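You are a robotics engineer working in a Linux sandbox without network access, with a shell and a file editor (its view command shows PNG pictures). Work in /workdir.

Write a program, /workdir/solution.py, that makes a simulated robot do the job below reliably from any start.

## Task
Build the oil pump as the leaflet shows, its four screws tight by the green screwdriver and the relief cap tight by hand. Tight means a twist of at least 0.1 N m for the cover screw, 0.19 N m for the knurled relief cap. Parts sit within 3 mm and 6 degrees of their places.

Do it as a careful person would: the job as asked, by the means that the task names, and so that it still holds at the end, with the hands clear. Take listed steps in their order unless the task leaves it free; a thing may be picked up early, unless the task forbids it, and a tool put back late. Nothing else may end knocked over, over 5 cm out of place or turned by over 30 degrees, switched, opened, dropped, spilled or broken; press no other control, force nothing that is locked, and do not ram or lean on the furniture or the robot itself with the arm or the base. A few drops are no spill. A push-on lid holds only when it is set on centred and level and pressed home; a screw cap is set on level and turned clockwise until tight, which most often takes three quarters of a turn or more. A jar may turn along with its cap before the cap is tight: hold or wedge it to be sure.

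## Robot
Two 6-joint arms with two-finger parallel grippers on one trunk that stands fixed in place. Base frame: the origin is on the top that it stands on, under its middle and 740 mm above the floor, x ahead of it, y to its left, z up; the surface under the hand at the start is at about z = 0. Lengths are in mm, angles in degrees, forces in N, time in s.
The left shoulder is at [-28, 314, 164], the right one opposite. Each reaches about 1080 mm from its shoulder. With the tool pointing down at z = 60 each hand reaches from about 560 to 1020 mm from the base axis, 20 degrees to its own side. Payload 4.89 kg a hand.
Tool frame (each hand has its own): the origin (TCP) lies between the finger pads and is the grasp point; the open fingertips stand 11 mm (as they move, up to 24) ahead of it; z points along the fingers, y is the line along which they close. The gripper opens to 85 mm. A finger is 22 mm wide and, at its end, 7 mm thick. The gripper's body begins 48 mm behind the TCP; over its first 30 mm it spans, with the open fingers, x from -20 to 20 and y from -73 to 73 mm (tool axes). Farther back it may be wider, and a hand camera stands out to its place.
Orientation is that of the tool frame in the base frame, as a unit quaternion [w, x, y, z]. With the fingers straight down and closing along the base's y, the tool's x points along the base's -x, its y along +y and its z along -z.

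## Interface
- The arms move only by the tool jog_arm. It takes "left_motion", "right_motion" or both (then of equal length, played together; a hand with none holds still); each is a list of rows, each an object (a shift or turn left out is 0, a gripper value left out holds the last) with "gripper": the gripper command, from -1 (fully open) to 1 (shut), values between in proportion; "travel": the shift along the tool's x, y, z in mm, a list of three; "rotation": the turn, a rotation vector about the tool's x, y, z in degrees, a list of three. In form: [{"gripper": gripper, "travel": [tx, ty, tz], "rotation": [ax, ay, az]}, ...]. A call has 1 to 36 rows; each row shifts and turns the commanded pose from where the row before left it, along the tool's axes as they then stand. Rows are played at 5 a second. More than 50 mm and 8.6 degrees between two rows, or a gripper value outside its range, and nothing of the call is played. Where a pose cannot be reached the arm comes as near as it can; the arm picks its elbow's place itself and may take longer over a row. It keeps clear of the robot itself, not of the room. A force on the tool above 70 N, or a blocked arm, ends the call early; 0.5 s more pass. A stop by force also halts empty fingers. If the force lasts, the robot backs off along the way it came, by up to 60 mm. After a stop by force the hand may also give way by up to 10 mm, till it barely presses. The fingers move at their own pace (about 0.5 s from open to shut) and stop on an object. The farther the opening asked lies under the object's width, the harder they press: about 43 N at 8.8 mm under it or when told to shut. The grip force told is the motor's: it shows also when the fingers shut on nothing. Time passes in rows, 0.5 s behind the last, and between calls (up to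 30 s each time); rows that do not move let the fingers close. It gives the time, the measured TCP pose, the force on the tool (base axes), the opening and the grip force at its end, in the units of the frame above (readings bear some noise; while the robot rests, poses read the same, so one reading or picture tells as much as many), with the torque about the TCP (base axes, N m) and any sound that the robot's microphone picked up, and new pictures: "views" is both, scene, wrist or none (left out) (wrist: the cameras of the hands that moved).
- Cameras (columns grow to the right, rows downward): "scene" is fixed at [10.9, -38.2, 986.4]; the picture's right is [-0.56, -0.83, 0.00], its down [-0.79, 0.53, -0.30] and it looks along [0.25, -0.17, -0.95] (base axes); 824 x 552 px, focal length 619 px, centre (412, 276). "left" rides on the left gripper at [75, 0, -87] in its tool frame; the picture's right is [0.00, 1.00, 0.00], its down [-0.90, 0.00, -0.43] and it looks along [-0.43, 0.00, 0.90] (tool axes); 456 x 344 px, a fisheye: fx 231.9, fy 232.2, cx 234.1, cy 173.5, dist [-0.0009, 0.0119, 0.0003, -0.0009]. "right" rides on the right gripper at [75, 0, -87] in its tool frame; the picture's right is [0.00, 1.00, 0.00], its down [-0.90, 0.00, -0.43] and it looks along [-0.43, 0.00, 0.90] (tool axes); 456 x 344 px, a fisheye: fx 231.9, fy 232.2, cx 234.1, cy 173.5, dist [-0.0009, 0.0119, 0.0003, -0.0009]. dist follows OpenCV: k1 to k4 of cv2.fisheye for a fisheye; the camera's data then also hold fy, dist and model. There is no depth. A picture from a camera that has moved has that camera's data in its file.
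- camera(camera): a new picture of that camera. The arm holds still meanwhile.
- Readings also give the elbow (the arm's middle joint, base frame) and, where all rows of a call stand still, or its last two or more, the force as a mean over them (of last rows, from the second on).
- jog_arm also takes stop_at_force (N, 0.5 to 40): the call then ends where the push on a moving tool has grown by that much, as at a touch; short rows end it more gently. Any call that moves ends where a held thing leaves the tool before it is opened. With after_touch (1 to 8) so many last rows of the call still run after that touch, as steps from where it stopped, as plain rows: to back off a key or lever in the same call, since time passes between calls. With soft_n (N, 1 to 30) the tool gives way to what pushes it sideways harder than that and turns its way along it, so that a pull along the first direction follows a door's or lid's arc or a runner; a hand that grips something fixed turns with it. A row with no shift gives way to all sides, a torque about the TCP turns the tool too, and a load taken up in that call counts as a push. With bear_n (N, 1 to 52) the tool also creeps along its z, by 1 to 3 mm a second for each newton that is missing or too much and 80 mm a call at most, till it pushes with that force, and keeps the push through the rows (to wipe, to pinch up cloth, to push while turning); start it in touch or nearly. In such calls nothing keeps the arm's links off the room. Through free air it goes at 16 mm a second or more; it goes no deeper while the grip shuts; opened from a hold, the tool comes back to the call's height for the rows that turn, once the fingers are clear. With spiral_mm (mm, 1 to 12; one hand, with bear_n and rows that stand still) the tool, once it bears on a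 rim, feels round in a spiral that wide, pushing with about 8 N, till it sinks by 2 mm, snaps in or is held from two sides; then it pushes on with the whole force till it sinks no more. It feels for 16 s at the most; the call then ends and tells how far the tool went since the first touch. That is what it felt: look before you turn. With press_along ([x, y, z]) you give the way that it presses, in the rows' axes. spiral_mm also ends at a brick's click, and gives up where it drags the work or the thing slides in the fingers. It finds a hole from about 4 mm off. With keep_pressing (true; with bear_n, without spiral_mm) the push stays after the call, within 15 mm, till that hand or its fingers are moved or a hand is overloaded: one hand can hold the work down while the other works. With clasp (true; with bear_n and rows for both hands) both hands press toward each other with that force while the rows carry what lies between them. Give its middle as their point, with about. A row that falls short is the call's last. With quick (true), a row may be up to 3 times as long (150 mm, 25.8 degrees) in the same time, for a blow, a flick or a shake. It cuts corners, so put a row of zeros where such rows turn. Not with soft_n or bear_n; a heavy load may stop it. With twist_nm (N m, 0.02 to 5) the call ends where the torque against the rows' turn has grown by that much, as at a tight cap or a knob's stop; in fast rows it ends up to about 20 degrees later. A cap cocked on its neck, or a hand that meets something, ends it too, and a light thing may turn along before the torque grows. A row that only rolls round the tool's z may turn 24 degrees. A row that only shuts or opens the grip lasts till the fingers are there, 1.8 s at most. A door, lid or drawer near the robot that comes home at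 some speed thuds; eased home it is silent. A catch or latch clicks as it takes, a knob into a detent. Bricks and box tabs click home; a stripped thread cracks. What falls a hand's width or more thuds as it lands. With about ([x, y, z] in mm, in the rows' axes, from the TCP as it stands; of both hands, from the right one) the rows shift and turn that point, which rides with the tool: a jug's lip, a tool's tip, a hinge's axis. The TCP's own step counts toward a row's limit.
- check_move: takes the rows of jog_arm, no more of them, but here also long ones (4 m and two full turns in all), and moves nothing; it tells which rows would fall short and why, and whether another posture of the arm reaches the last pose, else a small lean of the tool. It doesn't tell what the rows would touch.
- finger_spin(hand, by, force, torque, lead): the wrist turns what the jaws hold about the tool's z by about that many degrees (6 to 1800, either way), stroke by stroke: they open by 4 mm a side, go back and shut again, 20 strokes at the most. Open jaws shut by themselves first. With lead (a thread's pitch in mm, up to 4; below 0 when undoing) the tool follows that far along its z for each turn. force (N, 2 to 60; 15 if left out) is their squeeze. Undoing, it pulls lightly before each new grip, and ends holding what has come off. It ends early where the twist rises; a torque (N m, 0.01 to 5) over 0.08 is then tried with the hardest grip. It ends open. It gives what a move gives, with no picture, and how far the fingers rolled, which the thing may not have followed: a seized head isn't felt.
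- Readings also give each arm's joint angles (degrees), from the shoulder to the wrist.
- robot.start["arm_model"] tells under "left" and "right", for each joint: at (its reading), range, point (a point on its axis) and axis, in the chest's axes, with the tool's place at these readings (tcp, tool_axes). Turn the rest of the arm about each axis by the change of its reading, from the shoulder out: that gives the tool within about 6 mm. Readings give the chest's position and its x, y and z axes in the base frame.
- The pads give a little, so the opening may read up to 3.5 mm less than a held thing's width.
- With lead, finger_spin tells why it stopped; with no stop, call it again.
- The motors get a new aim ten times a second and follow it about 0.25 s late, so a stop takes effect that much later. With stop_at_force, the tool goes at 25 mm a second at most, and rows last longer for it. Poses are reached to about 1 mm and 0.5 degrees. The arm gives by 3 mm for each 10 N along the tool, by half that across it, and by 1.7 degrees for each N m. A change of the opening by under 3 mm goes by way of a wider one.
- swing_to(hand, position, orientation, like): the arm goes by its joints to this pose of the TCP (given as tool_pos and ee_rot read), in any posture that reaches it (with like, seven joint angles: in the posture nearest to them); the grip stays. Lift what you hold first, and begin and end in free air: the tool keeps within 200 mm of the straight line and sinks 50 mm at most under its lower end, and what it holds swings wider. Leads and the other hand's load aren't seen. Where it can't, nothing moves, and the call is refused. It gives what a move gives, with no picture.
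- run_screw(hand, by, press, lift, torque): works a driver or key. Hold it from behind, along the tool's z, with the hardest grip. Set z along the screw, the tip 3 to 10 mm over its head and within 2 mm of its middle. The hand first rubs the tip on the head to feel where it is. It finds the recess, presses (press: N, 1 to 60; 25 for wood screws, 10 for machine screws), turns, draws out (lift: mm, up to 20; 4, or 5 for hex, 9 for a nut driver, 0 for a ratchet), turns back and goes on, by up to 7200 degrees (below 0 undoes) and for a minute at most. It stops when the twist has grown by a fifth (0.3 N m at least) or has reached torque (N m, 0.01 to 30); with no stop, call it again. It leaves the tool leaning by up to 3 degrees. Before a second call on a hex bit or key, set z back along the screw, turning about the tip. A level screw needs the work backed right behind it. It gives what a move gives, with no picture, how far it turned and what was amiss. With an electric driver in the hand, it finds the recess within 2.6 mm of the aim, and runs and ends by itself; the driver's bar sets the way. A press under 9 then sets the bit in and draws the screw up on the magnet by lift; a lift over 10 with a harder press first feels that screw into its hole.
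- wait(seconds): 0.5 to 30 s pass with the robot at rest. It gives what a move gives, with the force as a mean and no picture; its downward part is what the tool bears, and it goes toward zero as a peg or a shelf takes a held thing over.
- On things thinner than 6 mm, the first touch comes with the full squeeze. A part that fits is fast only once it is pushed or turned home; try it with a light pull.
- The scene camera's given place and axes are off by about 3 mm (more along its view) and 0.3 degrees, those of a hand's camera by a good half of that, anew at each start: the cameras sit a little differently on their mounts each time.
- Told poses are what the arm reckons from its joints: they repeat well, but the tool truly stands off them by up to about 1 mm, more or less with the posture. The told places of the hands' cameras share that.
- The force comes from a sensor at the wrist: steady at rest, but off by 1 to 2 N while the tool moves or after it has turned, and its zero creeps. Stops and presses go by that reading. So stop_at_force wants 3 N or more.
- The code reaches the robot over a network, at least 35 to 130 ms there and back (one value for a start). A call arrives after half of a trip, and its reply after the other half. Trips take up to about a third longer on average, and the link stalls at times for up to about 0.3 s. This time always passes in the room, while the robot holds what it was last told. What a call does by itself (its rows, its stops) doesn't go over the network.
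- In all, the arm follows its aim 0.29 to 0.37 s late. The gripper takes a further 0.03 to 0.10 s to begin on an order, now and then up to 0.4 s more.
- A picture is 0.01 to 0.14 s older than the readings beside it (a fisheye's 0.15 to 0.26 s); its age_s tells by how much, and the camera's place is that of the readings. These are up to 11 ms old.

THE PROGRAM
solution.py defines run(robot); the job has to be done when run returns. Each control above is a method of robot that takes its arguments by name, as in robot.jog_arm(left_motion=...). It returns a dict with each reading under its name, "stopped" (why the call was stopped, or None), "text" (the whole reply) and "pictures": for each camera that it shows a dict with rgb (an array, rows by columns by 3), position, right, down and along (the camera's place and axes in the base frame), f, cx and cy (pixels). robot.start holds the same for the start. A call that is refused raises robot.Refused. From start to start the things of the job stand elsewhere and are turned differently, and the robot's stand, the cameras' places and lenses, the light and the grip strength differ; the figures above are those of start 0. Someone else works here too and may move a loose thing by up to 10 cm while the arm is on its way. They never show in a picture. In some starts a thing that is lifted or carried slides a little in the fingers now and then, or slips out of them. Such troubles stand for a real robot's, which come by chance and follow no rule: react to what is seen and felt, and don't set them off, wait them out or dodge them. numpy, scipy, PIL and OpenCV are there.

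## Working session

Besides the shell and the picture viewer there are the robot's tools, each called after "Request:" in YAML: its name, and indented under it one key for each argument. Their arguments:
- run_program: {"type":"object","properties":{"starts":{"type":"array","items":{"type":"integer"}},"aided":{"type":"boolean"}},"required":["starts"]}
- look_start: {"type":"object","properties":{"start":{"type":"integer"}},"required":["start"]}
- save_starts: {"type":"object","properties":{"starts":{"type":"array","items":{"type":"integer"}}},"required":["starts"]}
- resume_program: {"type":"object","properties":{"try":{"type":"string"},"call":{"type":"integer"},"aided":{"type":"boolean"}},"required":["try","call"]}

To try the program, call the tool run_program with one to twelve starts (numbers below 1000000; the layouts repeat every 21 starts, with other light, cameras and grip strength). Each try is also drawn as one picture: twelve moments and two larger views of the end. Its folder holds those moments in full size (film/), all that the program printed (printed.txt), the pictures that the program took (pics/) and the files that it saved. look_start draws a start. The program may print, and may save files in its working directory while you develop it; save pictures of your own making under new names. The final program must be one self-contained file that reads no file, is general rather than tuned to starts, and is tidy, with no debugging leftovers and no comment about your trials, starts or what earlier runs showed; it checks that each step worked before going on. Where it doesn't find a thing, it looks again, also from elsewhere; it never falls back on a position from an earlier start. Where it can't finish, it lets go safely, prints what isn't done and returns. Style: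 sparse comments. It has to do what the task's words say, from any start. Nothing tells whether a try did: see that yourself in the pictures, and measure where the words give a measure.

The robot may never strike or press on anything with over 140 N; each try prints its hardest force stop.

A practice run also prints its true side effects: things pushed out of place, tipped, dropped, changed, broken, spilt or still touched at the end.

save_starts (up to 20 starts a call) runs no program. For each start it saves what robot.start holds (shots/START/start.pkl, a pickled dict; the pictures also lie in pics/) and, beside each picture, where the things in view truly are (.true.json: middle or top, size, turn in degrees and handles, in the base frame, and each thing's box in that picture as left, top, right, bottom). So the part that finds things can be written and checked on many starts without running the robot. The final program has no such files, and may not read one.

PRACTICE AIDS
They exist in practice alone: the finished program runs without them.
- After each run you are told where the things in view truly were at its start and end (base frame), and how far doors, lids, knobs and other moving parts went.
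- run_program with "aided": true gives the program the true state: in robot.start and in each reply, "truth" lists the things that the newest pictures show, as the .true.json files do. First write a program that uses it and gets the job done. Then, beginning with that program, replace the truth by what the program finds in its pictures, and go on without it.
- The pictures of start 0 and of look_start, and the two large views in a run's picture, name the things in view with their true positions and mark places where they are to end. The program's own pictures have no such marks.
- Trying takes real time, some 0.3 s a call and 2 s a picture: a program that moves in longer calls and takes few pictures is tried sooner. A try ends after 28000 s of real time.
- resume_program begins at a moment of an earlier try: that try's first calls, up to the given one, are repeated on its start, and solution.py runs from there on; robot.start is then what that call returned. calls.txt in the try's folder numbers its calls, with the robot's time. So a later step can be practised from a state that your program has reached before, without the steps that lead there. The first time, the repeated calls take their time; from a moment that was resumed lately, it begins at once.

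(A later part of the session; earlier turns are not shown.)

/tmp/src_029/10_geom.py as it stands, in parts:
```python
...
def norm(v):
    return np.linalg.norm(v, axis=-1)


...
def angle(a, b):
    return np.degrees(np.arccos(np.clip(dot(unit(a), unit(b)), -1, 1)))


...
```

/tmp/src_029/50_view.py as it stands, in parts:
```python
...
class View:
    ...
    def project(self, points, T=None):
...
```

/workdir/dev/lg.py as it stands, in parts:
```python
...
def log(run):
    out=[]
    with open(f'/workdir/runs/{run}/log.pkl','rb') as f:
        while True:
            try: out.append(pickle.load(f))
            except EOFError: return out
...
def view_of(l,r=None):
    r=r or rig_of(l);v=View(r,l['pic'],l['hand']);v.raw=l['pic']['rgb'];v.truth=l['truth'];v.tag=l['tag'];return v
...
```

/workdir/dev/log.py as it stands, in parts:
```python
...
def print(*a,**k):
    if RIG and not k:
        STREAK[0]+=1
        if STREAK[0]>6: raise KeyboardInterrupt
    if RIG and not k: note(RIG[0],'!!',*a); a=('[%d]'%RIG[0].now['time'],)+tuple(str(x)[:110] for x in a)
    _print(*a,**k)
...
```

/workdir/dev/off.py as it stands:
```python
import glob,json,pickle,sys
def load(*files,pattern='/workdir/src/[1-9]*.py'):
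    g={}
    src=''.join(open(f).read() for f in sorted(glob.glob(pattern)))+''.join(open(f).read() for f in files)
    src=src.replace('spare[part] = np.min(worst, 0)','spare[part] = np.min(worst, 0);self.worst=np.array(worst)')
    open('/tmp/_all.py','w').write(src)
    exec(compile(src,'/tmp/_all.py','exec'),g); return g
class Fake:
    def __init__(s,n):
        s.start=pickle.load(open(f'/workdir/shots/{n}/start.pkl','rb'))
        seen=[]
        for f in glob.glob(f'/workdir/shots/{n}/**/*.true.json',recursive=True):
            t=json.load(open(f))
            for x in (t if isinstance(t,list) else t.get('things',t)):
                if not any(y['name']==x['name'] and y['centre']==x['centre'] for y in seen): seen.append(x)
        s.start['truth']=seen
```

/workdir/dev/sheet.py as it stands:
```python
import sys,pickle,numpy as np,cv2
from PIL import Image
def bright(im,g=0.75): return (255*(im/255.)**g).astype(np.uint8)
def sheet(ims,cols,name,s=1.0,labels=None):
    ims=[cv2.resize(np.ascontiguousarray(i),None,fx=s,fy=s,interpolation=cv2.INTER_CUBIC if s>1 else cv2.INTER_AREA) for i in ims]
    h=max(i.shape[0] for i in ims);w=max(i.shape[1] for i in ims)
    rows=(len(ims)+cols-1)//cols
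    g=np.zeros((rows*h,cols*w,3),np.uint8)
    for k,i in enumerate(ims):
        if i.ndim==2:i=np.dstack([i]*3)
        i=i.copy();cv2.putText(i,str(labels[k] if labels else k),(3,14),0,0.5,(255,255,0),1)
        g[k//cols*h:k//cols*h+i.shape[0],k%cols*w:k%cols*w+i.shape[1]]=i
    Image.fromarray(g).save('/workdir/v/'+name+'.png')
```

```bash
cd /workdir; cat src/53_find.py; cat dev/log.py dev/lg.py
```

```text
# ---------------------------------------------------------------- finding parts by their outlines

# Mean and spread of the tints of each surface, taken against those of the mat.
PAINTS = {
    "bright": ((0.55, 0.14, -0.16), (0.45, 0.06, 0.06)), "mirror": ((-0.4, 0.12, -0.06), (0.5, 0.07, 0.08)),
    "black": ((-1.5, 0.12, -0.12), (0.5, 0.1, 0.11)), "sheen": ((-0.7, 0.22, -0.12), (0.4, 0.06, 0.07)),
    "brass": ((0.2, 0.21, 0.08), (0.45, 0.07, 0.1)), "gold": ((-0.2, 0.53, 0.87), (0.6, 0.15, 0.28)),
    "gleam": ((0.6, 0.24, 0.3), (0.4, 0.13, 0.28)), "blue": ((-0.3, -0.38, -0.65), (0.7, 0.16, 0.2)),
    "green": ((0.1, -0.28, 0.38), (0.35, 0.11, 0.12)),
}
STEEL, DARK, BRONZE = ("bright", "mirror"), ("black", "sheen"), ("gold", "gleam")
LOOKS = {
    "dowel": [STEEL], "housing": [("blue",)], "drive": [STEEL] * 3, "idler": [STEEL, DARK, STEEL],
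    "cover": [("bright",)], "bush": [BRONZE] * 2, "screw": [("brass",)] * 2, "piston": [STEEL],
    "spring": [("gold",)], "cap": [BRONZE], "driver": [DARK, STEEL, ("green",), DARK, ("green",)],
}
COUNTS = dict.fromkeys(LOOKS, 1) | {"dowel": 2, "bush": 2, "screw": 4}
MAT, LINE, PLATE, RACK, BLOCK = range(1, 6)
FACES = {("base", 0): BLOCK, ("base", 1): PLATE, ("gear rack", 0): RACK, ("pin rack", 0): RACK}
MARKS = {"base": [slab(7.5, 43, 7, 7, -41, corner=0)],
         "gear rack": [rod(4, 16, 17, 44, 120), rod(4, 16, 17, -64, 240)],
         "pin rack": [rod(4, 12, 13, 39, -299), rod(4, 12, 13, -59, -161)]}
LEAN = turn(Y, 26.8)
SOCKETS = [("dowel", (-40, -173 - 38 * i, 4)) for i in range(2)] + [("screw", (20, -173 - 38 * i, 4)) for i in range(4)]


def density(tint, mean, spread):
    spread = np.float32(spread)
    return np.exp(-0.5 * np.square((tint - np.float32(mean)) / spread) @ np.ones(3, np.float32)) / spread.prod(-1)


def fixed(rig):
    return [t for t in rig.things if t.built or t.kind not in LOOKS]


def loose(rig):
    held = [load[0] for load in rig.load.values() if load]
    return [t for t in rig.things if t.kind in LOOKS and not t.built and t not in held]


def ground_labels(rig, view):
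    """Which fixed surface each pixel would show with no part in the way; 0 where that is not known."""
    x, y, _ = np.moveaxis(carry(inv(rig.station), view.floor()), -1, 0)
    labels = np.select([(np.abs(x + 10) > 290) | (y < -377) | (y > 480), np.abs(y - 300) > 8.5, np.abs(y - 300) < 3.5],
                       [0, MAT, LINE]).astype(np.uint8)
    solids = [(solid[2] + solid[5], FACES.get((thing.kind, i), 0), thing.T, solid) for thing in fixed(rig)
              for i, solid in enumerate([*thing.solids, *HOLES.get(thing.kind, ()), *MARKS.get(thing.kind, ())])]
    for _, label, T, solid in sorted(solids, key=lambda s: s[0] + s[2][2, 3] - 0.1 * bool(s[1])):
        rims = ends(solid, 1 + max(solid[3:5]) / 6, 2.5)
        view.paint(labels, carry(T, np.linspace(*rims, int(solid[5] / 25) + 2).reshape(-1, 3)), 0)
        if label:
            view.paint(labels, carry(T, ends(solid, 6, -2.0)[1]), label)
    return labels * view.free


def local_mean(tint, where, spread):
    """The tint of a surface as it varies across the picture, leaving out whatever lies on it."""
    small, where = tint[1::3, 1::3], where[1::3, 1::3]
    mean = np.broadcast_to(np.median(small[where], 0), small.shape)
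    for blur, slack in ((13, 1.7), (4.5, 1.3)):
        weight = np.float32(where & (norm((small - mean) / spread) < slack))[..., None]
        sums = cv2.GaussianBlur(np.dstack([(small - mean) * weight, weight]), (0, 0), blur)
        mean = mean + sums[..., :3] / (sums[..., 3:] + 0.01)
    return cv2.resize(mean, tint.shape[1::-1])


def read_backdrop(rig, view):
    """Per pixel: the tints against the mat, how well the fixed surface explains them, and if that is known."""
    labels, tint = ground_labels(rig, view), tints(view.rgb)
    if np.count_nonzero(labels == MAT) < 400:
        return np.zeros((*view.shape, 5), np.float32)
    mat = local_mean(tint, labels == MAT, (0.7, 0.07, 0.12))
    noise = np.sqrt(1 + np.square(30 * np.exp(-tint[..., :1])) * np.float32([0, 1, 1]))
    change, known = tint - mat, labels == MAT
    for label, spread in ((LINE, (1, 3, 6)), (PLATE, (1.5, 4, 1.3)), (RACK, (1, 1, 1)), (BLOCK, (1, 1, 1))):
        where = labels == label
        if where[1::3, 1::3].sum() > 15:
            own = local_mean(tint, where, np.multiply(spread, (0.35, 0.07, 0.12)))
            change[where], noise[where] = (tint - own)[where], noise[where] * spread
            known |= where
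    fit = density(change, 0, noise * (0.1, 0.027, 0.03))
    fit += 0.4 * density(change, (-0.45, 0.01, 0), noise * (0.4, 0.04, 0.05))
    return np.dstack([tint - mat, np.log(fit + 1e-3) * view.free, known]).astype(np.float32)


def shadow(image, view, outlines, origin, cell, values=itertools.repeat(1)):
    """Draws solids as the view casts them on the level of origin; image rows go along x."""
    for points, value in zip(outlines, values):
        spots = (view.cast(points, origin[2]) - origin)[:, 1::-1] / cell
        cv2.fillConvexPoly(image, cv2.convexHull(np.int32(spots * 16)), value, shift=4)


@functools.cache
def rims_of(kind, grow=0.0):
    return [ends(solid, max(solid[3:5]) / 2.5, grow).reshape(-1, 3) for solid in SHAPES[kind]]


def evidence(rig, view, plane, others, looks=(None,)):
    """Over a lattice: where the view tells anything, then per look how much it speaks for a new part (-1 to 1)."""
    if view.backdrop is None:
        view.backdrop = read_backdrop(rig, view)
    values = view.sample(view.backdrop, view.project(plane))
    tint, ground = values[..., :3], np.exp(values[..., 3])
    taken = np.zeros(ground.shape, np.uint8)
    for other in others:
        outlines = [carry(other.T, r) for r in rims_of(other.kind, 1.0)]
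        shadow(taken, view, outlines, plane[0, 0], plane[1, 0, 0] - plane[0, 0, 0])
    known = np.float32((ground > 60) | ((values[..., 4] > 0.99) & (taken == 0)))
    if looks[0] is None:
        odds = [25 / ground]
    else:
        fits = {name: density(tint, *paint) for name, paint in PAINTS.items()}
        rival = ground / 3 + 0.06 * sum(fits.values()) + 1
        odds = [(np.max([fits[name] for name in look], 0) + 1) / rival for look in looks]
    return np.array([known] + [np.clip(np.log(o) / 2.3, -1, 1) * known for o in odds], np.float32)


def sharpness(view, points):
    """Pixels per square millimetre of a level plane at points."""
    to = view.eye - points
    return (view.focal[0] / norm(to)) ** 2 * np.clip(unit(to)[..., 2], 0, 1)


def best_views(views, point, count=6):
    """The sharpest views of point, from different sides as far as possible."""
    ring = point + 12 * np.vstack([np.eye(3), -np.eye(3)])
    worth = np.array([sharpness(v, point) * v.sample(v.free.view(np.uint8), v.project(ring)).mean() ** 2 for v in views])
    sides, chosen = np.array([v.eye - point for v in views]), []
    while len(chosen) < count and worth.max() > 0.12:
        chosen.append(views[worth.argmax()])
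        worth = worth * np.minimum(angle(sides, sides[worth.argmax()]) / 25, 1)
    return chosen


def match(rig, views, kind, centre, reach, turns, levels, others):
    """The part's best pose near centre; turns are its attitudes and levels the heights of its lowest point."""
    part = Thing(kind, pose())
    middle, cell = part.middle, max(part.radius / (26 if reach < 10 else 16), 0.9)
    looks = list(dict.fromkeys(LOOKS[kind]))
    holes = [ends(hole, 6)[1] for hole in HOLES.get(kind, ()) if hole[3] > 8]
    rims = [r - middle for r in rims_of(kind, -0.5 * cell) + holes]
    marks = np.array([looks.index(look) + 1 for look in LOOKS[kind]] + [0] * len(holes))
    rests = -((np.vstack(rims_of(kind)) - middle) @ turns[:, 2, :3].T).min(0)
    steps = np.arange(-int(reach / cell), int(reach / cell) + 1) * cell
    spots = np.stack(np.meshgrid(centre[0] + steps, centre[1] + steps, levels, indexing="ij"), -1).reshape(-1, 3)
    half = reach + 1.35 * part.radius + 14
    plane = lattice(centre[:2] - half, centre[:2] + half, cell, centre[2])
    maps = []
    for view in views:
        layers = evidence(rig, view, plane, others, looks)
        layers[1:] -= 0.08 * (1 - layers[0])
        maps.append(layers * np.float32(np.minimum(sharpness(view, plane), 1.5) * cell ** 2))

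    def total(k, places, area=False):
        result, anchor = 0, places.mean(0)
        outlines = [anchor + carry(turns[k], r) for r in rims]
        for view, layers in zip(views, maps):
            seen = view.cast(anchor, centre[2])
            size = int(np.abs(view.cast(np.vstack(outlines), centre[2]) - seen).max() / cell) + 1
            order = np.argsort([r[0, 2] * dot(turns[k][:3, 2], view.eye - anchor) for r in rims])
            stencil = np.zeros((2 * size + 1,) * 2, np.uint8)
            shadow(stencil, view, [outlines[i] for i in order], seen - size * cell * (X + Y), cell, marks[order].tolist())
            sums = sum(cv2.filter2D(layers[0 if area else i], -1, np.float32(stencil == i), borderType=cv2.BORDER_CONSTANT)
                       for i in range(1, len(layers)))
            result = result + view.sample(sums, (view.cast(places, centre[2]) - plane[0, 0])[:, 1::-1] / cell)
        return result

    scores = np.array([total(k, spots + rest * Z) for k, rest in enumerate(rests)])
    k, i = np.unravel_index(scores.argmax(), scores.shape)
    place = spots[i] + rests[k] * Z
    part.T = pose(place) @ turns[k] @ pose(-middle)
    part.score = float(scores[k, i])
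    part.quality = part.score / (total(k, place[None], True)[0] + 30)
    return part


def attitudes(kind):
    """Groups of attitudes in which a part may rest; the first is the usual one."""
    if kind in PLATES:
        return [np.array([turn(Z, yaw) for yaw in range(0, 180, 10)])]
    if kind == "driver":
        return [np.array([turn(Z, yaw) @ turn(Y, 86.5) for yaw in range(0, 360, 8)])]
    tilts = {"drive": (41, 69.5, 90, 108), "idler": (41, 70, 90, 120.5), "bush": (72, 90), "screw": (86,)}
    yaws = range(0, 360 if kind in tilts else 180, 20)
    groups = [[pose()]] + [[turn(Z, yaw) @ turn(Y, tilt) for yaw in yaws] for tilt in tilts.get(kind, (90,))]
    return [np.array(group) for group in groups + [[DOWN]] * (kind in ("bush", "screw"))]


def lowest(thing):
    return carry(thing.T, np.vstack(rims_of(thing.kind)))[:, 2].min()


def upright(part):
    return angle(part.axis, Z) < 3


def support_levels(rig, point, reach):
    """Heights on which a part near point may rest."""
    solids = [(t.T, s) for t in rig.things if t.built or t.kind in MARKS for s in t.solids if min(s[3:5]) > 8]
    return sorted({0} | {round(T[2, 3] + s[2] + s[5]) for T, s in solids
                         if (np.abs(carry(inv(T), point) - s[:3])[:2] < s[3:5] + reach).all()})


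def gap_to(part, things):
    skin = carry(part.T, part.skin(4))
    return min(t.distance(skin).min() for t in things)


def trace_shaft(views, driver, things):
    """Swings the driver about its handle to where the views show its shaft resting on something."""
    hub, options = 153 * Z, [(0, driver.T)]
    swings = (np.array([shift(y=y) for y in range(-6, 7, 2)])[:, None, None]
              @ np.array([turn(Z, yaw) for yaw in np.arange(-14, 14.1, 0.7)])[:, None]
              @ np.array([turn(Y, tilt) for tilt in np.arange(68.5, 116, 2)])).reshape(-1, 4, 4) @ pose(-hub)
    for flip in (0, 180):
        centre = pose(carry(driver.T, hub)) @ turn(Z, heading(driver.axis) + flip)
        poses = centre @ swings
        spine = poses[:, None, :3, 3] + np.arange(0, 100, 12)[:, None] * poses[:, None, :3, 2]
        gap = np.min([spine[..., 2]] + [t.distance(spine) for t in things if t.distance(centre[:3, 3]) < 160], 0).min(1) - 3
        poses, shaft = poses[np.abs(gap - 2.8) < 3], Thing("driver", centre @ turn(Y, 90) @ pose(-hub), SHAPES["driver"][:2])
        if len(poses):
            scores = sum(support(shaft, view, poses @ inv(shaft.T)) for view in views)
            options.append((scores.max(), poses[scores.argmax()]))
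    driver.T = max(options, key=lambda option: option[0])[1]


def polish(rig, views, part, others):
    """Betters a rough match by a finer search and then by the part's edges."""
    level, things = lowest(part), others + fixed(rig)
    if part.kind == "driver":
        trace_shaft(views, part, things)
    R = pose(R=part.T[:3, :3])
    turns, levels, spreads = [R], [level], [3, 3, 0.01, 0.01, 0.01, 0.01]
    if part.kind in (*PLATES, "driver"):
        turns, spreads[5] = [turn(Z, yaw) @ R for yaw in (range(-6, 7, 2) if part.kind in PLATES else [0])], 3
    elif not upright(part):
        turns, spreads[5] = [turn(Z, yaw) @ R for yaw in range(-12, 13, 3)], 2
        if gap_to(part, things) < 2:
            turns = [T @ turn(Y, lean) for T in turns for lean in (-12, -6, 0, 6, 12)]
            levels, spreads = np.unique(np.clip(level + np.arange(-4, 5, 2.0), 0, None)), [2, 2, 1, 2, 2, 2]
    part = match(rig, views, part.kind, part.middle, 6, np.array(turns), levels, others)
    fit_edges(part, views, spreads, things)
    part.found = rig.now["time"]
    return part


def identify(rig, views, seed, area, others):
    """The part that best explains a blob of that area at seed, or None."""
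    def worth(part):
        return part.score * max(part.quality, 0) ** 0.3 * (1 if upright(part) else 0.93)

    patch = lattice(seed[:2] - 6, seed[:2] + 6.1, 1.5, seed[2])
    found = []
    for kind, looks in LOOKS.items():
        hints = [np.maximum(evidence(rig, v, patch, others, looks)[1:].max(0), 0).mean() for v in views]
        model = Thing(kind, pose())
        if np.mean(hints) > 0.08 and area > 0.2 * model.volume ** (2 / 3):
            levels = support_levels(rig, seed, model.radius / 2)
            for turns in attitudes(kind):
                part = match(rig, views, kind, seed, 0.8 * model.radius + 5, turns, levels, others)
                if part.distance(seed) < 12 and part.quality > 0.15:
                    found.append(part)
    found = sorted(found, key=worth, reverse=True)[:4]
    found = [polish(rig, views, part, others) for part in found if worth(part) > 0.75 * worth(found[0])]
    sunk = {part: -min(gap_to(part, fixed(rig)), 0) for part in found}
    found = [part for part in found if part.quality > 0.22 and sunk[part] < (4.5 if part.quality > 0.5 else 2.5)]
    return max(found, key=lambda part: worth(part) * (1 - 0.03 * sunk[part]), default=None)


def seeds(rig, views, low, high, others):
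    """Points at which most views show something not yet explained, and the area of it; the largest first."""
    maps, planes = [], [lattice(low, high, 2.0, z) for z in (9, 20, 32, 43)]
    for plane in planes:
        sums = np.zeros((2, *plane.shape[:2]), np.float32)
        for view in views:
            sharp = np.minimum(sharpness(view, plane), 1)
            rows, columns = (np.flatnonzero((sharp > 0.25).any(axis)) for axis in (1, 0))
            if len(rows) > 1 and len(columns) > 1:
                window = np.s_[rows[0]:rows[-1] + 1, columns[0]:columns[-1] + 1]
                sums[:, window[0], window[1]] += evidence(rig, view, plane[window], others) * sharp[window]
        maps.append(cv2.GaussianBlur(sums[1] / (sums[0] + 0.25), (0, 0), 0.8))
    best = np.max(maps, 0)
    blobs = ndimage.label(best > 0.3)[0]
    areas = 4 * np.bincount(blobs.ravel())
    bulk = cv2.GaussianBlur(np.maximum(best, 0), (0, 0), 3) * (best > 0.4)
    peaks = np.argwhere((bulk == ndimage.maximum_filter(bulk, 7)) & (bulk > 0))
    level = np.argmax([cv2.GaussianBlur(m, (0, 0), 2) for m in maps], 0)
    return [(planes[level[i, j]][i, j], areas[blobs[i, j]]) for i, j in sorted(peaks, key=lambda p: -bulk[tuple(p)])]


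def place_leaflet(rig, views):
    """The leaflet's pose, from where the mat is hidden."""
    stencil = np.pad(np.full((12, 210), -1, np.float32), ((12, 0), (15, 15)), constant_values=1)
    plane = carry(rig.station, lattice((130, -370), (300, 330), 2.0))
    seen = np.max([-evidence(rig, v, plane, ())[1] * (sharpness(v, plane) > 0.15) for v in views], 0)
    options = []
    for yaw in range(-10, 11):
        turned = cv2.warpAffine(stencil, cv2.getRotationMatrix2D((119.5, 11.5), yaw, 1) + [[0, 0, 0], [0, 0, 22]], (240, 68))
        score = cv2.matchTemplate(np.pad(np.maximum(seen, 0) - np.float32(0.5), ((22, 22), (0, 0))), turned, cv2.TM_CCORR)
        i, j = np.unravel_index(score.argmax(), score.shape)
        options.append((score[i, j], pose(plane[i + 12, j + 120]) @ turn(Z, yaw) @ LEAN))
    return max(options, key=lambda option: option[0])[1]


def discover(rig, views, low, high):
    """Adds the parts that the views show between two corners and that are not yet known."""
    for kind, place in SOCKETS:
        part = Thing(kind, rig.station @ pose(place))
        near = best_views(views, part.middle)
        inside = (low < part.middle[:2]).all() and (part.middle[:2] < high).all()
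        if inside and len(near) > 1 and all(t.distance(part.middle) > 3 for t in loose(rig)):
            part = match(rig, near, kind, part.middle, 1, pose()[None], [part.T[2, 3]], loose(rig))
            if part.quality > -0.2:
                rig.things.append(polish(rig, near, part, loose(rig)))
    for _ in range(2):
        count = len(rig.things)
        for seed, area in seeds(rig, views, low, high, loose(rig)):
            near, others = best_views(views, seed), [t for t in loose(rig) if t.distance(seed) < 170]
            patch = lattice(seed[:2] - 2, seed[:2] + 2.1, 1.0, seed[2])
            known, odds = sum((evidence(rig, v, patch, others).mean((1, 2)) for v in near), np.zeros(2))
            part = identify(rig, near, seed, area, others) if known > 1.3 and odds > 0.35 * known else None
            if part:
                rig.things.append(part)
        if len(rig.things) == count:
            break
    # Upright bare steel mirrors the mat and shows only faintly.
    for kind in ("dowel", "piston"):
        faint = []
        for seed, area in seeds(rig, views, low, high, loose(rig)) if missing(rig, kind) else ():
            near = best_views(views, seed)
            if len(near) > 2 and area < 500:
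                part = match(rig, near, kind, seed, 9, pose()[None], support_levels(rig, seed, 0)[-1:], loose(rig))
                if part.quality > -0.2 and gap_to(part, rig.things) > 0.5:
                    faint.append(polish(rig, near, part, loose(rig)))
        rig.things += sorted(faint, key=lambda part: part.quality)[-1:]


import re,pickle,time,sys,traceback,zlib
np.set_printoptions(precision=1,suppress=True,linewidth=220)
NAMES={'dowel pin':'dowel','gear housing':'housing','long-shafted drive gear':'drive','black idler gear':'idler','pump cover':'cover','bronze bush':'bush','relief piston':'piston','relief spring':'spring','cover screw':'screw','knurled relief cap':'cap','green cross screwdriver':'driver'}
LOG=[];T00=time.time();RIG=[]
def state(rig):
    return dict(now={k:v for k,v in rig.now.items() if k not in('pictures','truth')},station=rig.station,mount=dict(rig.mount),opening=dict(rig.opening),aim=dict(rig.aim),
      things=[(t.kind,t.T.copy(),t.built,getattr(t,'quality',0)) for t in rig.things],home=rig.driver_home,call=NC[0],
      load={h:l and (rig.things.index(l[0]) if l[0] in rig.things else -1,l[1].copy()) for h,l in rig.load.items()})
def snap(rig,hand):
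    rig.read(rig.robot.wait(seconds=0.5)); o=rig.robot.camera(camera=hand); p=o['pictures'][hand]; rig.truth=o.get('truth')
    tag=sys._getframe(1).f_code.co_name
    if tag=='look': tag='/'.join(f.name for f in traceback.extract_stack()[-6:-3] if not f.name.startswith(('<','w')))
    with open('log.pkl','ab') as f: pickle.dump(dict(pic=p,hand=hand,truth=rig.truth,tag=tag,**state(rig)),f)
    LOG.append(tag)
    return View(rig,p,hand)
def true_of(rig,kind,near):
    c=[t for t in (getattr(rig,'truth',None) or []) if NAMES.get(t['name'])==kind]
    if not c: return 'unseen'
    t=min(c,key=lambda t:norm(t['centre']-near)); return 'true-belief %s tilt %s'%(t['centre']-near,t['tilt'])
def note(rig,*a):
    with open('trace.txt','a') as f: print('[%d p%d c%d]'%(rig.now['time'],len(LOG),NC[0]),*a,file=f)
_print=print
def print(*a,**k):
    if RIG and not k:
        STREAK[0]+=1
        if STREAK[0]>6: raise KeyboardInterrupt
    if RIG and not k: note(RIG[0],'!!',*a); a=('[%d]'%RIG[0].now['time'],)+tuple(str(x)[:110] for x in a)
    _print(*a,**k)
NC=[0];STREAK=[0]
_persist=persist
def persist(*a,**k):
    STREAK[0]=0;return _persist(*a,**k)
def traced(name,after=None,before=None):
    f=globals()[name]
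    def w(*a,**k):
        if before: before(*a,**k)
        r=f(*a,**k)
        if after: after(r,*a,**k)
        return r
    globals()[name]=w
def count_calls(robot):
    for n in('jog_arm','camera','wait','run_screw','finger_spin','swing_to','check_move'):
        def mk(f):
            def g(*a,**k): NC[0]+=1; return f(*a,**k)
            return g
        setattr(robot,n,mk(getattr(robot,n)))
_init=Rig.__init__
def _i(self,robot):
    if hasattr(robot,'jog_arm'): count_calls(robot)
    _init(self,robot); RIG[:]=[self]
Rig.__init__=_i
def extra(rig):
    out=[l for l in rig.now['text'].split('\n') if not l.startswith(('left','right','chest','time','stops so','head pan'))]
    return '; '.join(re.sub(r'stopped in row (\d+) \(\w+ hand\)',r'row \1',l).split('; the commanded')[0].replace('the force on the tool changed by as much as was asked','touch') for l in out)
def rel(rig,p): return carry(inv(rig.station),p)
def load_at(rig,h): return rel(rig,(rig.tool(h)@rig.load[h][1])[:3,3]) if rig.load[h] else 'tool %s'%rel(rig,rig.tool(h)[:3,3])
def held6(rig,h,g):
    o=g@rig.load[h][1]; return o[:3,3],rotvec(o)
def held_off(rig,h):
    if not rig.load[h]: return ''
    return min((held6(rig,h,g) for g in(HANDLE_GRIP,COLLAR_GRIP,REAR_GRIP)),key=lambda o:norm(o[0]))
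traced('take',before=lambda rig,m:note(rig,'TAKE',m.part.kind,rel(rig,m.part.middle),'tilt %d'%angle(m.part.axis,Z),m.hand,'cost %.1f w%d/%d pitch %d'%(m.cost,m.width,m.opening,angle(m.grip[:3,2],-Z)),'to',m.goal is not None and rel(rig,m.goal[:3,3]),m.goal is not None and int(angle(m.goal[:3,2],Z))))
traced('still_there',lambda r,rig,v,p:note(rig,'  there',r,true_of(rig,p.kind,p.middle)))
traced('grasp',lambda r,rig,h,p,g,w:note(rig,'  gap',rig.gap(h),'off',(rig.load[h][1]@g)[:3,3]))
traced('hover',lambda r,rig,h,g:note(rig,'  hover',rig.load[h][0].kind,'gap',rig.gap(h),true_of(rig,rig.load[h][0].kind,rig.load[h][0].middle)))
traced('sight_station',lambda r,rig,v:note(rig,'  station',(inv(rig.station)@r)[:3,3]))
traced('sink',lambda r,rig,h,T,*a,**k:(r or rig.load[h] and a[0]<1.3) and note(rig,'  sink',load_at(rig,h),extra(rig)))
traced('bear',lambda r,rig,h,*a,**k:note(rig,'  bear',a,k,load_at(rig,h),extra(rig)))
traced('stands_proud',lambda r,rig,p,*a:note(rig,'  proud',p.kind,'%.1f'%r))
traced('install',lambda r,rig,s:r and note(rig,'DONE',s.kind))
traced('search',lambda r,rig,p,reach:note(rig,'searched',rel(rig,p),reach,[(t.kind,rel(rig,t.middle).round().tolist(),int(angle(t.axis,Z)),round(float(t.quality),2)) for t in loose(rig) if t.found==rig.now['time']]))
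traced('survey',lambda r,rig:note(rig,'survey',rig.station[:3,3],'extra',dict(collections.Counter(t.kind for t in rig.things if t.kind in COUNTS)-collections.Counter(COUNTS)),'missing',dict(collections.Counter(COUNTS)-collections.Counter(t.kind for t in rig.things)),'real %d'%(time.time()-T00)))
traced('sight_driver',lambda r,rig,h:note(rig,'  sighted by',h,held_off(rig,OTHER[h]),true_of(rig,'driver',rig.load[OTHER[h]][0].middle)))
traced('hand_over',lambda r,rig,h,*a:note(rig,'HANDED to',h,held_off(rig,h),rig.gap(h)))
traced('gauge_tip',lambda r,rig:note(rig,'GAUGED',r,held_off(rig,'right')))
traced('screwing_pose',lambda r,rig,tip:note(rig,'SCREW',rel(rig,tip),'lean %.1f'%angle(r[:3,2],-Z),joints('right',r)[0]))
traced('tighten_screw',lambda r,rig,*a:note(rig,'TIGHT',a))
traced('return_driver',lambda r,rig:note(rig,'RETURNED',r))
traced('tighten_cap',lambda r,rig:note(rig,'CAP',r))
_work=Rig.work
def _w(self,h,reply):
    _work(self,h,reply); note(self,'  work',load_at(self,h),'lean %.1f q6 %d gap %.1f'%(angle(self.tool(h)[:3,2],-Z),self.q(h)[5],self.gap(h)),extra(self)); return reply
Rig.work=_w
_follow=Rig.follow
def _f(self,h,path):
    ok=_follow(self,h,path)
    if not ok: note(self,'BALKED',h,extra(self),self.q(h),np.round(path[-1]),self.q(OTHER[h]))
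    return ok
Rig.follow=_f
_run=run
def run(robot):
    try: _run(robot)
    except KeyboardInterrupt: _print('aborted')
    except Exception: _print(traceback.format_exc()[-900:])
    note(RIG[0],'END real %d'%(time.time()-T00))
import sys,time,pickle,glob;sys.path.insert(0,'/workdir/dev')
from data import *
g=load('/workdir/dev/exp.py');globals().update(g);np.set_printoptions(precision=1,suppress=True,linewidth=200)
cv2.setNumThreads(1)
def log(run):
    out=[]
    with open(f'/workdir/runs/{run}/log.pkl','rb') as f:
        while True:
            try: out.append(pickle.load(f))
            except EOFError: return out
def rig_of(l):
    r=Rig(Still(l['now']));r.station=l['station'];r.mount=l['mount'];r.things=[];r.opening=l['opening'];r.aim=l['aim']
    for k,T,b,q in l['things']:
        t=Thing(k,T);t.built=b;t.quality=q;t.found=0;r.things.append(t)
    r.load={h:x and (r.things[x[0]],x[1]) for h,x in l['load'].items()}
    return r
def view_of(l,r=None):
    r=r or rig_of(l);v=View(r,l['pic'],l['hand']);v.raw=l['pic']['rgb'];v.truth=l['truth'];v.tag=l['tag'];return v
def true_near(l,kind,p):
    c=[t for t in truth_things(l['truth'] or []) if t.kind==kind]
    return min(c,key=lambda t:norm(t.middle-p)) if c else None
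```

```bash
cd /workdir; ls runs/029_start19 runs/029_start19/film | head -40; grep -n "BALK\|!!" runs/029_start19/trace.txt runs/029_start10/trace.txt | cut -c1-330; cat runs/029_start19/printed.txt | cut -c1-300 | tail -30
```

```text
runs/029_start19:
calls.txt
film
film.png
log.pkl
pics
printed.txt
solution.py
trace.txt

runs/029_start19/film:
00_0s.png
01_55s.png
02_106s.png
03_176s.png
04_311s.png
05_479s.png
06_732s.png
07_905s.png
08_1137s.png
09_1497s.png
10_1956s.png
11_2385s.png
runs/029_start19/trace.txt:63:[625 p55 c320] BALKED right  [98.1  0.  35.5 37.3 92.7  1.3] [ 63.   6. 122. 128.  90. -12.] [-10.3 -15.2 105.4  90.3  89.6  -0.4]
runs/029_start19/trace.txt:64:[627 p55 c321] BALKED right  [98.1 -0.1 35.6 37.4 92.8  1.4] [ 63.   6. 122. 128.  90. -12.] [-10.3 -15.2 105.4  90.3  89.6  -0.4]
runs/029_start19/trace.txt:65:[631 p55 c323] BALKED right  [97.7 -3.3 44.1 46.5 90.6 12.5] [ 63.   6. 122. 128.  90. -12.] [-10.3 -15.3 105.4  90.3  89.6  -0.4]
runs/029_start19/trace.txt:66:[633 p55 c324] BALKED right  [97.8 -3.3 44.1 46.6 90.6 12.5] [ 63.   6. 122. 128.  90. -12.] [-10.3 -15.2 105.4  90.3  89.6  -0.4]
runs/029_start19/trace.txt:67:[637 p55 c326] BALKED right  [97.8 -3.3 44.1 46.6 90.6 12.5] [ 63.   6. 122. 128.  90. -12.] [-10.  -25.2  75.4  50.4  90.   -0.1]
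runs/029_start19/trace.txt:68:[639 p55 c327] BALKED right  [97.5 -3.5 44.3 46.6 90.6 12.7] [ 63.   6. 122. 128.  90. -12.] [-10.  -25.2  75.4  50.4  90.   -0.1]
runs/029_start19/trace.txt:69:[642 p55 c328] !! setback: stopped on the way: stopped in row 3 (right hand): the arm was blocked (upper arm on something outside); the commanded pose is now the measured one
runs/029_start19/trace.txt:71:[647 p55 c330] BALKED right  [96.7 -5.  47.2 45.8 99.2 25.4] [ 35.  19. 106. 125.  90.  20.] [-10.  -25.3  75.4  50.4  90.   -0.1]
runs/029_start19/trace.txt:72:[648 p55 c331] BALKED right  [96.9 -4.8 46.9 45.6 99.3 25.5] [ 35.  19. 106. 125.  90.  20.] [-10.  -25.2  75.4  50.4  90.   -0.1]
runs/029_start19/trace.txt:73:[650 p55 c332] BALKED right  [96.9 -4.9 46.9 45.6 99.2 25.5] [ 35.  19. 106. 125.  90.  20.] [-10.  -25.2  75.4  50.4  90.   -0.1]
runs/029_start19/trace.txt:142:[1139 p75 c552] !! setback: the screw is not known to be tight: the bit has found no recess
runs/029_start19/trace.txt:240:[2385 p124 c889] !! the pump is built
runs/029_start10/trace.txt:45:[455 p45 c235] !! setback: stopped on the way: stopped in row 1 (left hand): the held thing left the tool; the commanded pose is now the measured one
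runs/029_start10/trace.txt:47:[507 p51 c259] BALKED right  [107.9  -0.6 114.5  86.6 123.4  20.7] [105.   0.  35.  35.  90.   0.] [-50.6 -15.2 105.1  89.8  89.7  -0.6]
runs/029_start10/trace.txt:48:[512 p51 c261] BALKED right  [110.3  -2.4 108.4  80.9 130.8  31.4] [105.   0.  35.  35.  90.   0.] [-50.6 -15.2 105.1  89.8  89.7  -0.6]
runs/029_start10/trace.txt:49:[515 p51 c262] BALKED right  [110.2  -2.4 108.5  81.5 130.2  30.9] [105.   0.  35.  35.  90.   0.] [-50.6 -15.2 105.1  89.8  89.7  -0.6]
runs/029_start10/trace.txt:50:[518 p51 c263] BALKED right  [110.4  -2.3 108.6  81.4 130.5  30.8] [105.   0.  35.  35.  90.   0.] [-50.6 -15.2 105.1  89.8  89.7  -0.6]
runs/029_start10/trace.txt:51:[525 p51 c265] BALKED right  [110.4  -2.3 108.6  81.4 130.5  30.8] [105.   0.  35.  35.  90.   0.] [-49.7 -15.1 105.1  90.3  90.3   0.2]
runs/029_start10/trace.txt:52:[532 p51 c267] BALKED right the right upper arm leant on something, up to 9 N [109.6  -3.3 104.   78.4 114.5  39.2] [105.   0.  35.  35.  90.   0.] [-49.7 -15.1 105.1  90.3  90.3   0.2]
runs/029_start10/trace.txt:53:[534 p51 c268] BALKED right the right upper arm leant on something, up to 10 N [109.6  -3.3 104.   78.4 114.4  39.2] [105.   0.  35.  35.  90.   0.] [-49.7 -15.1 105.1  90.3  90.3   0.2]
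runs/029_start10/trace.txt:56:[976 p108 c464] !! setback: no idler is to be seen
runs/029_start10/trace.txt:58:[1168 p138 c557] !! setback: no idler is to be seen
runs/029_start10/trace.txt:60:[1361 p168 c650] !! setback: no idler is to be seen
runs/029_start10/trace.txt:62:[1554 p198 c743] !! setback: no idler is to be seen
runs/029_start10/trace.txt:64:[1746 p228 c837] !! setback: no idler is to be seen
[642] setback: stopped on the way: stopped in row 3 (right hand): the arm was blocked (upper arm on something outside); the c
[1139] setback: the screw is not known to be tight: the bit has found no recess
[2385] the pump is built
```

View /workdir/runs/029_start19/film.png

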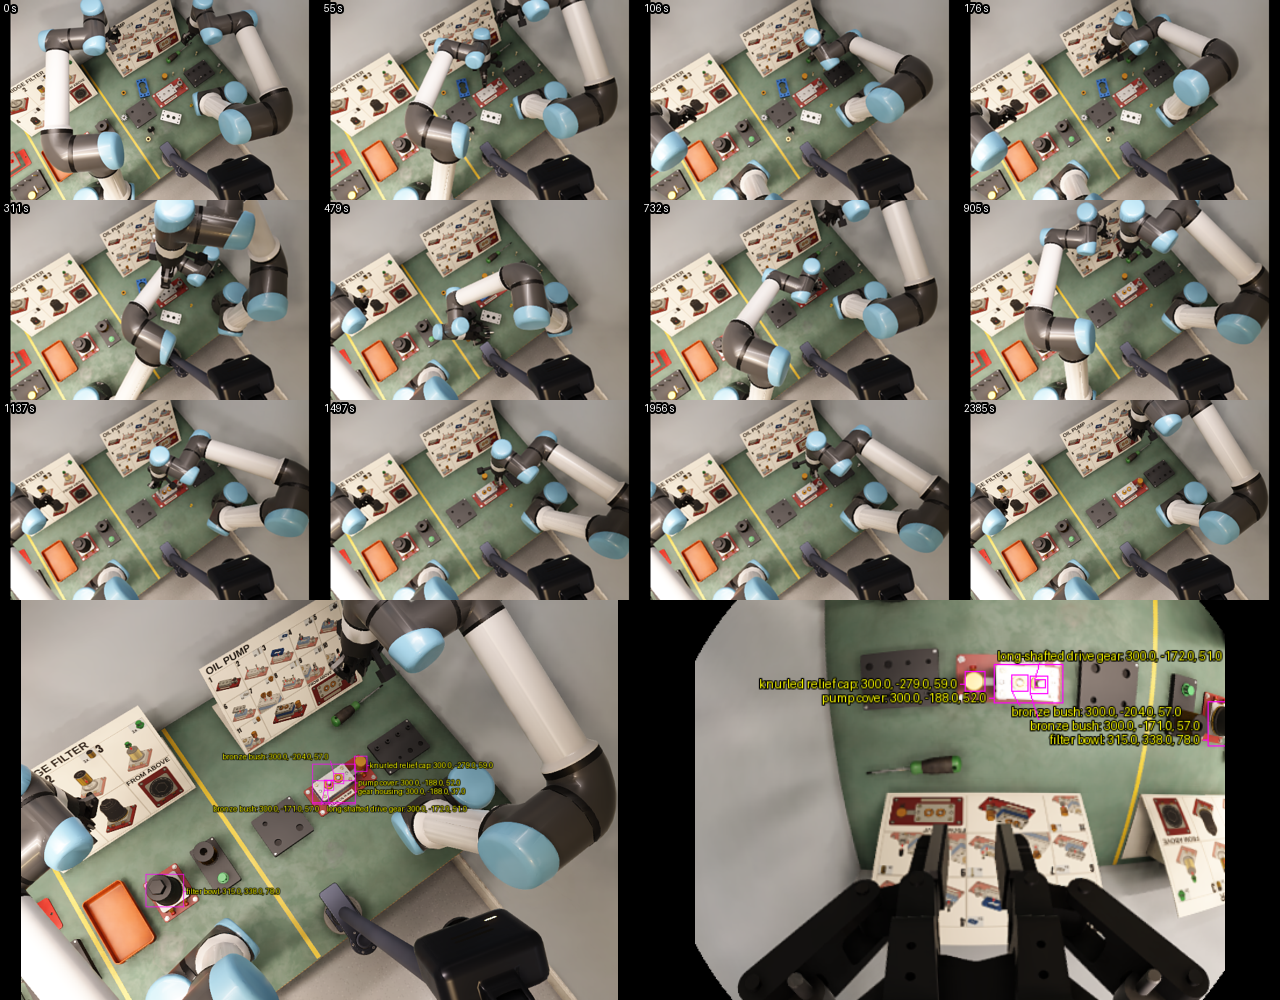

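```bash
cd /workdir; sed -n 52,75p runs/029_start19/trace.txt | cut -c1-260; sed -n 312,335p runs/029_start19/calls.txt | cut -c1-220
```

```text
[568 p53 c290] DONE idler
[568 p53 c290] TAKE cover [-124.4   59.7    6.6] tilt 0 left cost 1.6 w58/74 pitch 0 to [-0. -0. 46.] 0
[575 p54 c295]   there True true-belief [0.8 0.1 0. ] tilt 0
[582 p54 c298]   gap 58.1 off [-0.2 -0.   0.5]
[590 p55 c304]   hover cover gap 58.1 true-belief [ 0.5 -0.2 -0.4] tilt 0
[590 p55 c304]   station [-0.4  0.2  0. ]
[602 p55 c307]   sink [-0.1  0.1 46.7] row 36: touch
[612 p55 c314]   sink tool [-0.2  0.7 80.1] row 13: touch
[615 p55 c316]   proud cover 0.7
[615 p55 c316] DONE cover
[615 p55 c316] TAKE bush [-152.2  231.5   10.6] tilt 0 right cost 1.2 w25/41 pitch 0 to [-0. 16. 47.] 0
[625 p55 c320] BALKED right  [98.1  0.  35.5 37.3 92.7  1.3] [ 63.   6. 122. 128.  90. -12.] [-10.3 -15.2 105.4  90.3  89.6  -0.4]
[627 p55 c321] BALKED right  [98.1 -0.1 35.6 37.4 92.8  1.4] [ 63.   6. 122. 128.  90. -12.] [-10.3 -15.2 105.4  90.3  89.6  -0.4]
[631 p55 c323] BALKED right  [97.7 -3.3 44.1 46.5 90.6 12.5] [ 63.   6. 122. 128.  90. -12.] [-10.3 -15.3 105.4  90.3  89.6  -0.4]
[633 p55 c324] BALKED right  [97.8 -3.3 44.1 46.6 90.6 12.5] [ 63.   6. 122. 128.  90. -12.] [-10.3 -15.2 105.4  90.3  89.6  -0.4]
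[637 p55 c326] BALKED right  [97.8 -3.3 44.1 46.6 90.6 12.5] [ 63.   6. 122. 128.  90. -12.] [-10.  -25.2  75.4  50.4  90.   -0.1]
[639 p55 c327] BALKED right  [97.5 -3.5 44.3 46.6 90.6 12.7] [ 63.   6. 122. 128.  90. -12.] [-10.  -25.2  75.4  50.4  90.   -0.1]
[642 p55 c328] !! setback: stopped on the way: stopped in row 3 (right hand): the arm was blocked (upper arm on something outside); the commanded pose is now the measured one
[642 p55 c328] TAKE bush [142.7 195.6  10.6] tilt 0 right cost 1.2 w25/41 pitch 0 to [-0. 16. 47.] 0
[647 p55 c330] BALKED right  [96.7 -5.  47.2 45.8 99.2 25.4] [ 35.  19. 106. 125.  90.  20.] [-10.  -25.3  75.4  50.4  90.   -0.1]
[648 p55 c331] BALKED right  [96.9 -4.8 46.9 45.6 99.3 25.5] [ 35.  19. 106. 125.  90.  20.] [-10.  -25.2  75.4  50.4  90.   -0.1]
[650 p55 c332] BALKED right  [96.9 -4.9 46.9 45.6 99.2 25.5] [ 35.  19. 106. 125.  90.  20.] [-10.  -25.2  75.4  50.4  90.   -0.1]
[661 p56 c337]   there True true-belief [ 1.3 -0.3  0. ] tilt 0
[667 p56 c340]   gap 24.1 off [0.5 0.  1. ]
312 608.2 s jog_arm
313 609.6 s jog_arm
314 612.9 s jog_arm
315 614.1 s jog_arm
316 615.1 s jog_arm
317 618.5 s jog_arm
318 619.8 s jog_arm
319 624.2 s jog_arm
320 625.9 s jog_arm
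321 627.5 s jog_arm
322 630.4 s jog_arm
323 631.6 s jog_arm
324 633.0 s jog_arm
325 635.6 s jog_arm
326 637.6 s jog_arm
327 639.0 s jog_arm
328 642.0 s jog_arm
329 645.5 s jog_arm
330 647.0 s jog_arm
331 648.1 s jog_arm
332 650.1 s jog_arm
333 653.6 s jog_arm
334 658.8 s jog_arm
335 660.0 s jog_arm
```

View /workdir/runs/029_start19/film/05_479s.png

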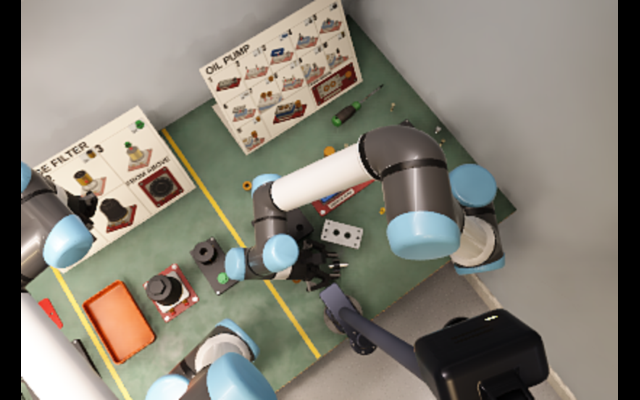

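```bash
cd /workdir; cat > /tmp/a1.py <<'E'
import sys;sys.path.insert(0,'/workdir/dev')
from lg import *
for run in ('029_start19','029_start10'):
    L=log(run)
    print(run,[ (i,np.round(np.delete(l['now']['right_joint angles'],2)[:3]).tolist()) for i,l in enumerate(L) if l['now']['right_joint angles'][0]>80])
import os
for d in sorted(glob.glob('/workdir/runs/02[6-9]*')):
    try: L=log(os.path.basename(d))
    except Exception as e: continue
    s=sorted({tuple(np.round(np.delete(l['now']['right_joint angles'],2)[:2]).astype(int).tolist()) for l in L if l['now']['right_joint angles'][0]>75})
    print(os.path.basename(d),L[-1]['station'][:2,3].round(),s)
E
OMP_NUM_THREADS=1 python3 /tmp/a1.py; cat dev/data.py | head -40; ls dev
```

```text
029_start19 [(51, [105.0, 0.0, 35.0]), (52, [105.0, 0.0, 35.0]), (53, [105.0, 0.0, 35.0]), (54, [105.0, 0.0, 35.0])]
029_start10 [(50, [108.0, 3.0, 124.0]), (76, [82.0, 18.0, 97.0])]
026_start3 [ 301. -187.] [(91, 24)]
026_start8 [ 300. -587.] [(108, -26)]
027_start0 [ 300. -187.] [(78, -1), (91, 24)]
027_start1 [ 300. -188.] []
027_start13 [ 300. -188.] []
027_start14 [ 251. -587.] [(94, -39)]
027_start16 [ 250. -487.] [(87, -32), (90, -22), (99, -11)]
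027_start18 [ 250. -438.] [(75, -22), (101, -43)]
027_start2 [ 300. -488.] [(108, -27)]
027_start3 [ 301. -187.] [(78, -1)]
027_start4 [ 301. -487.] [(108, -27), (108, -26)]
027_start6 [ 300. -187.] [(78, -1)]
027_start7 [ 300. -187.] [(78, -1)]
027_start8 [ 300. -587.] [(108, -26)]
028_start5 [ 301. -487.] [(81, -33), (83, -24)]
028_start9 [ 300. -187.] [(77, 0), (81, 15)]
029_start0 [ 300. -187.] [(78, -1)]
029_start10 [ 301. -187.] [(75, 13), (76, -1), (82, 18), (108, 3)]
029_start11 [ 301. -188.] [(81, 14)]
029_start12 [ 301. -387.] [(77, -25), (79, -11), (90, -22), (109, -28)]
029_start14 [ 251. -587.] [(78, -31), (94, -39)]
029_start15 [ 299. -187.] [(78, -1)]
029_start16 [ 251. -488.] []
029_start17 [ 301. -488.] [(108, -27)]
029_start18 [ 250. -438.] [(93, -30)]
029_start19 [ 300. -188.] [(78, -2), (105, 0)]
029_start5 [ 301. -486.] [(86, -39)]
029_start9 [ 300. -187.] [(81, 15)]
import pickle,sys,numpy as np
sys.path.insert(0,'/workdir/dev')
from sheet import *
from off import *
SETS={12:'020_start12',0:'021_start0',4:'021_start4',14:'021_start14',16:'021_start16',18:'021_start18',19:'021_start19'}
def data(n): return pickle.load(open(f'/workdir/runs/{SETS[n]}/data.pkl','rb'))
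class Still:
    def __init__(s,now): s.start=now
def views_of(g,d,sel=lambda l:True,mount=None):
    out=[]
    for l in d['log']:
        if not sel(l): continue
        r=g['Rig'](Still(l['now']))
        if mount: r.mount=mount
        v=g['View'](r,l['pic'],l['hand']); v.raw=l["pic"]["rgb"]; v.tag=l['tag']; v.truth=l['truth']; v.now=l['now']; out.append(v)
    return out
ST={12:(300,-387),0:(300,-187),4:(300,-487),14:(250,-587),16:(250,-487),18:(250,-437),19:(300,-187)}
def overlay(g,v,things,centre=None,half=60,s=4,others=()):
    c=v.project(np.array(centre if centre is not None else things[0].middle));x0,y0=np.round(c).astype(int)-half
    M=np.array([[s,0,(-x0+.5)*s-.5],[0,s,(-y0+.5)*s-.5]],float)
    im=cv2.warpAffine(bright(v.raw),M,(2*half*s,2*half*s),flags=cv2.INTER_CUBIC)
    for t in things:
        p,_=g['edges'](t,v.eye,others)
        for u in v.project(p)@M[:,:2].T+M[:,2]:
            cv2.circle(im,(int(round(u[0])),int(round(u[1]))),0 if s<3 else 1,(255,0,255),-1)
    return im
__pycache__
data.py
dry.py
exp.py
fitself.py
k0.py
lg.py
lib0.py
log.py
off.py
sheet.py
t_cal.py
t_col.py
t_dims.py
t_find.py
t_near.py
t_ortho.py
t_plan.py
vis0.py
vt.py
```

```bash
cd /workdir; cat > /tmp/a2.py <<'E'
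import sys;sys.path.insert(0,'/workdir/dev')
from lg import *
P=np.array([-100,-470,250.])
out=[]
for run in ('029_start19','029_start10'):
    L=log(run)
    for i,l in enumerate(L):
        p=l['pic'];a=angle(P-np.array(p['position']),np.array(p['along']))
        out.append((a,run,i,l))
out.sort(key=lambda o:o[0])
ims=[]
seen=[]
for a,run,i,l in out:
    if any(norm(np.array(l['pic']['position'])-s)<60 for s in seen): continue
    seen.append(np.array(l['pic']['position']))
    v=view_of(l); im=bright(v.raw).copy(); u=v.project(P); cv2.circle(im,tuple(int(x) for x in u),4,(255,0,255),-1); ims.append(im); print(run,i,round(a),l['hand'],l['pic']['position'])
    if len(ims)==6: break
cv2.imwrite('/tmp/o.png',np.vstack([np.hstack(ims[:3]),np.hstack(ims[3:])])[...,::-1])
E
OMP_NUM_THREADS=1 python3 /tmp/a2.py
```

```text
029_start19 112 14 right [ 463.  -282.   434.1]
029_start10 7 43 left [ 430.1 -112.9  158.9]
029_start10 81 46 left [ 274.6 -467.1  314.7]
029_start10 53 48 left [ 239.8 -308.6  244.7]
029_start10 79 50 left [ 281.  -436.5  185.3]
029_start10 33 51 right [176.1 266.1 314.9]
```

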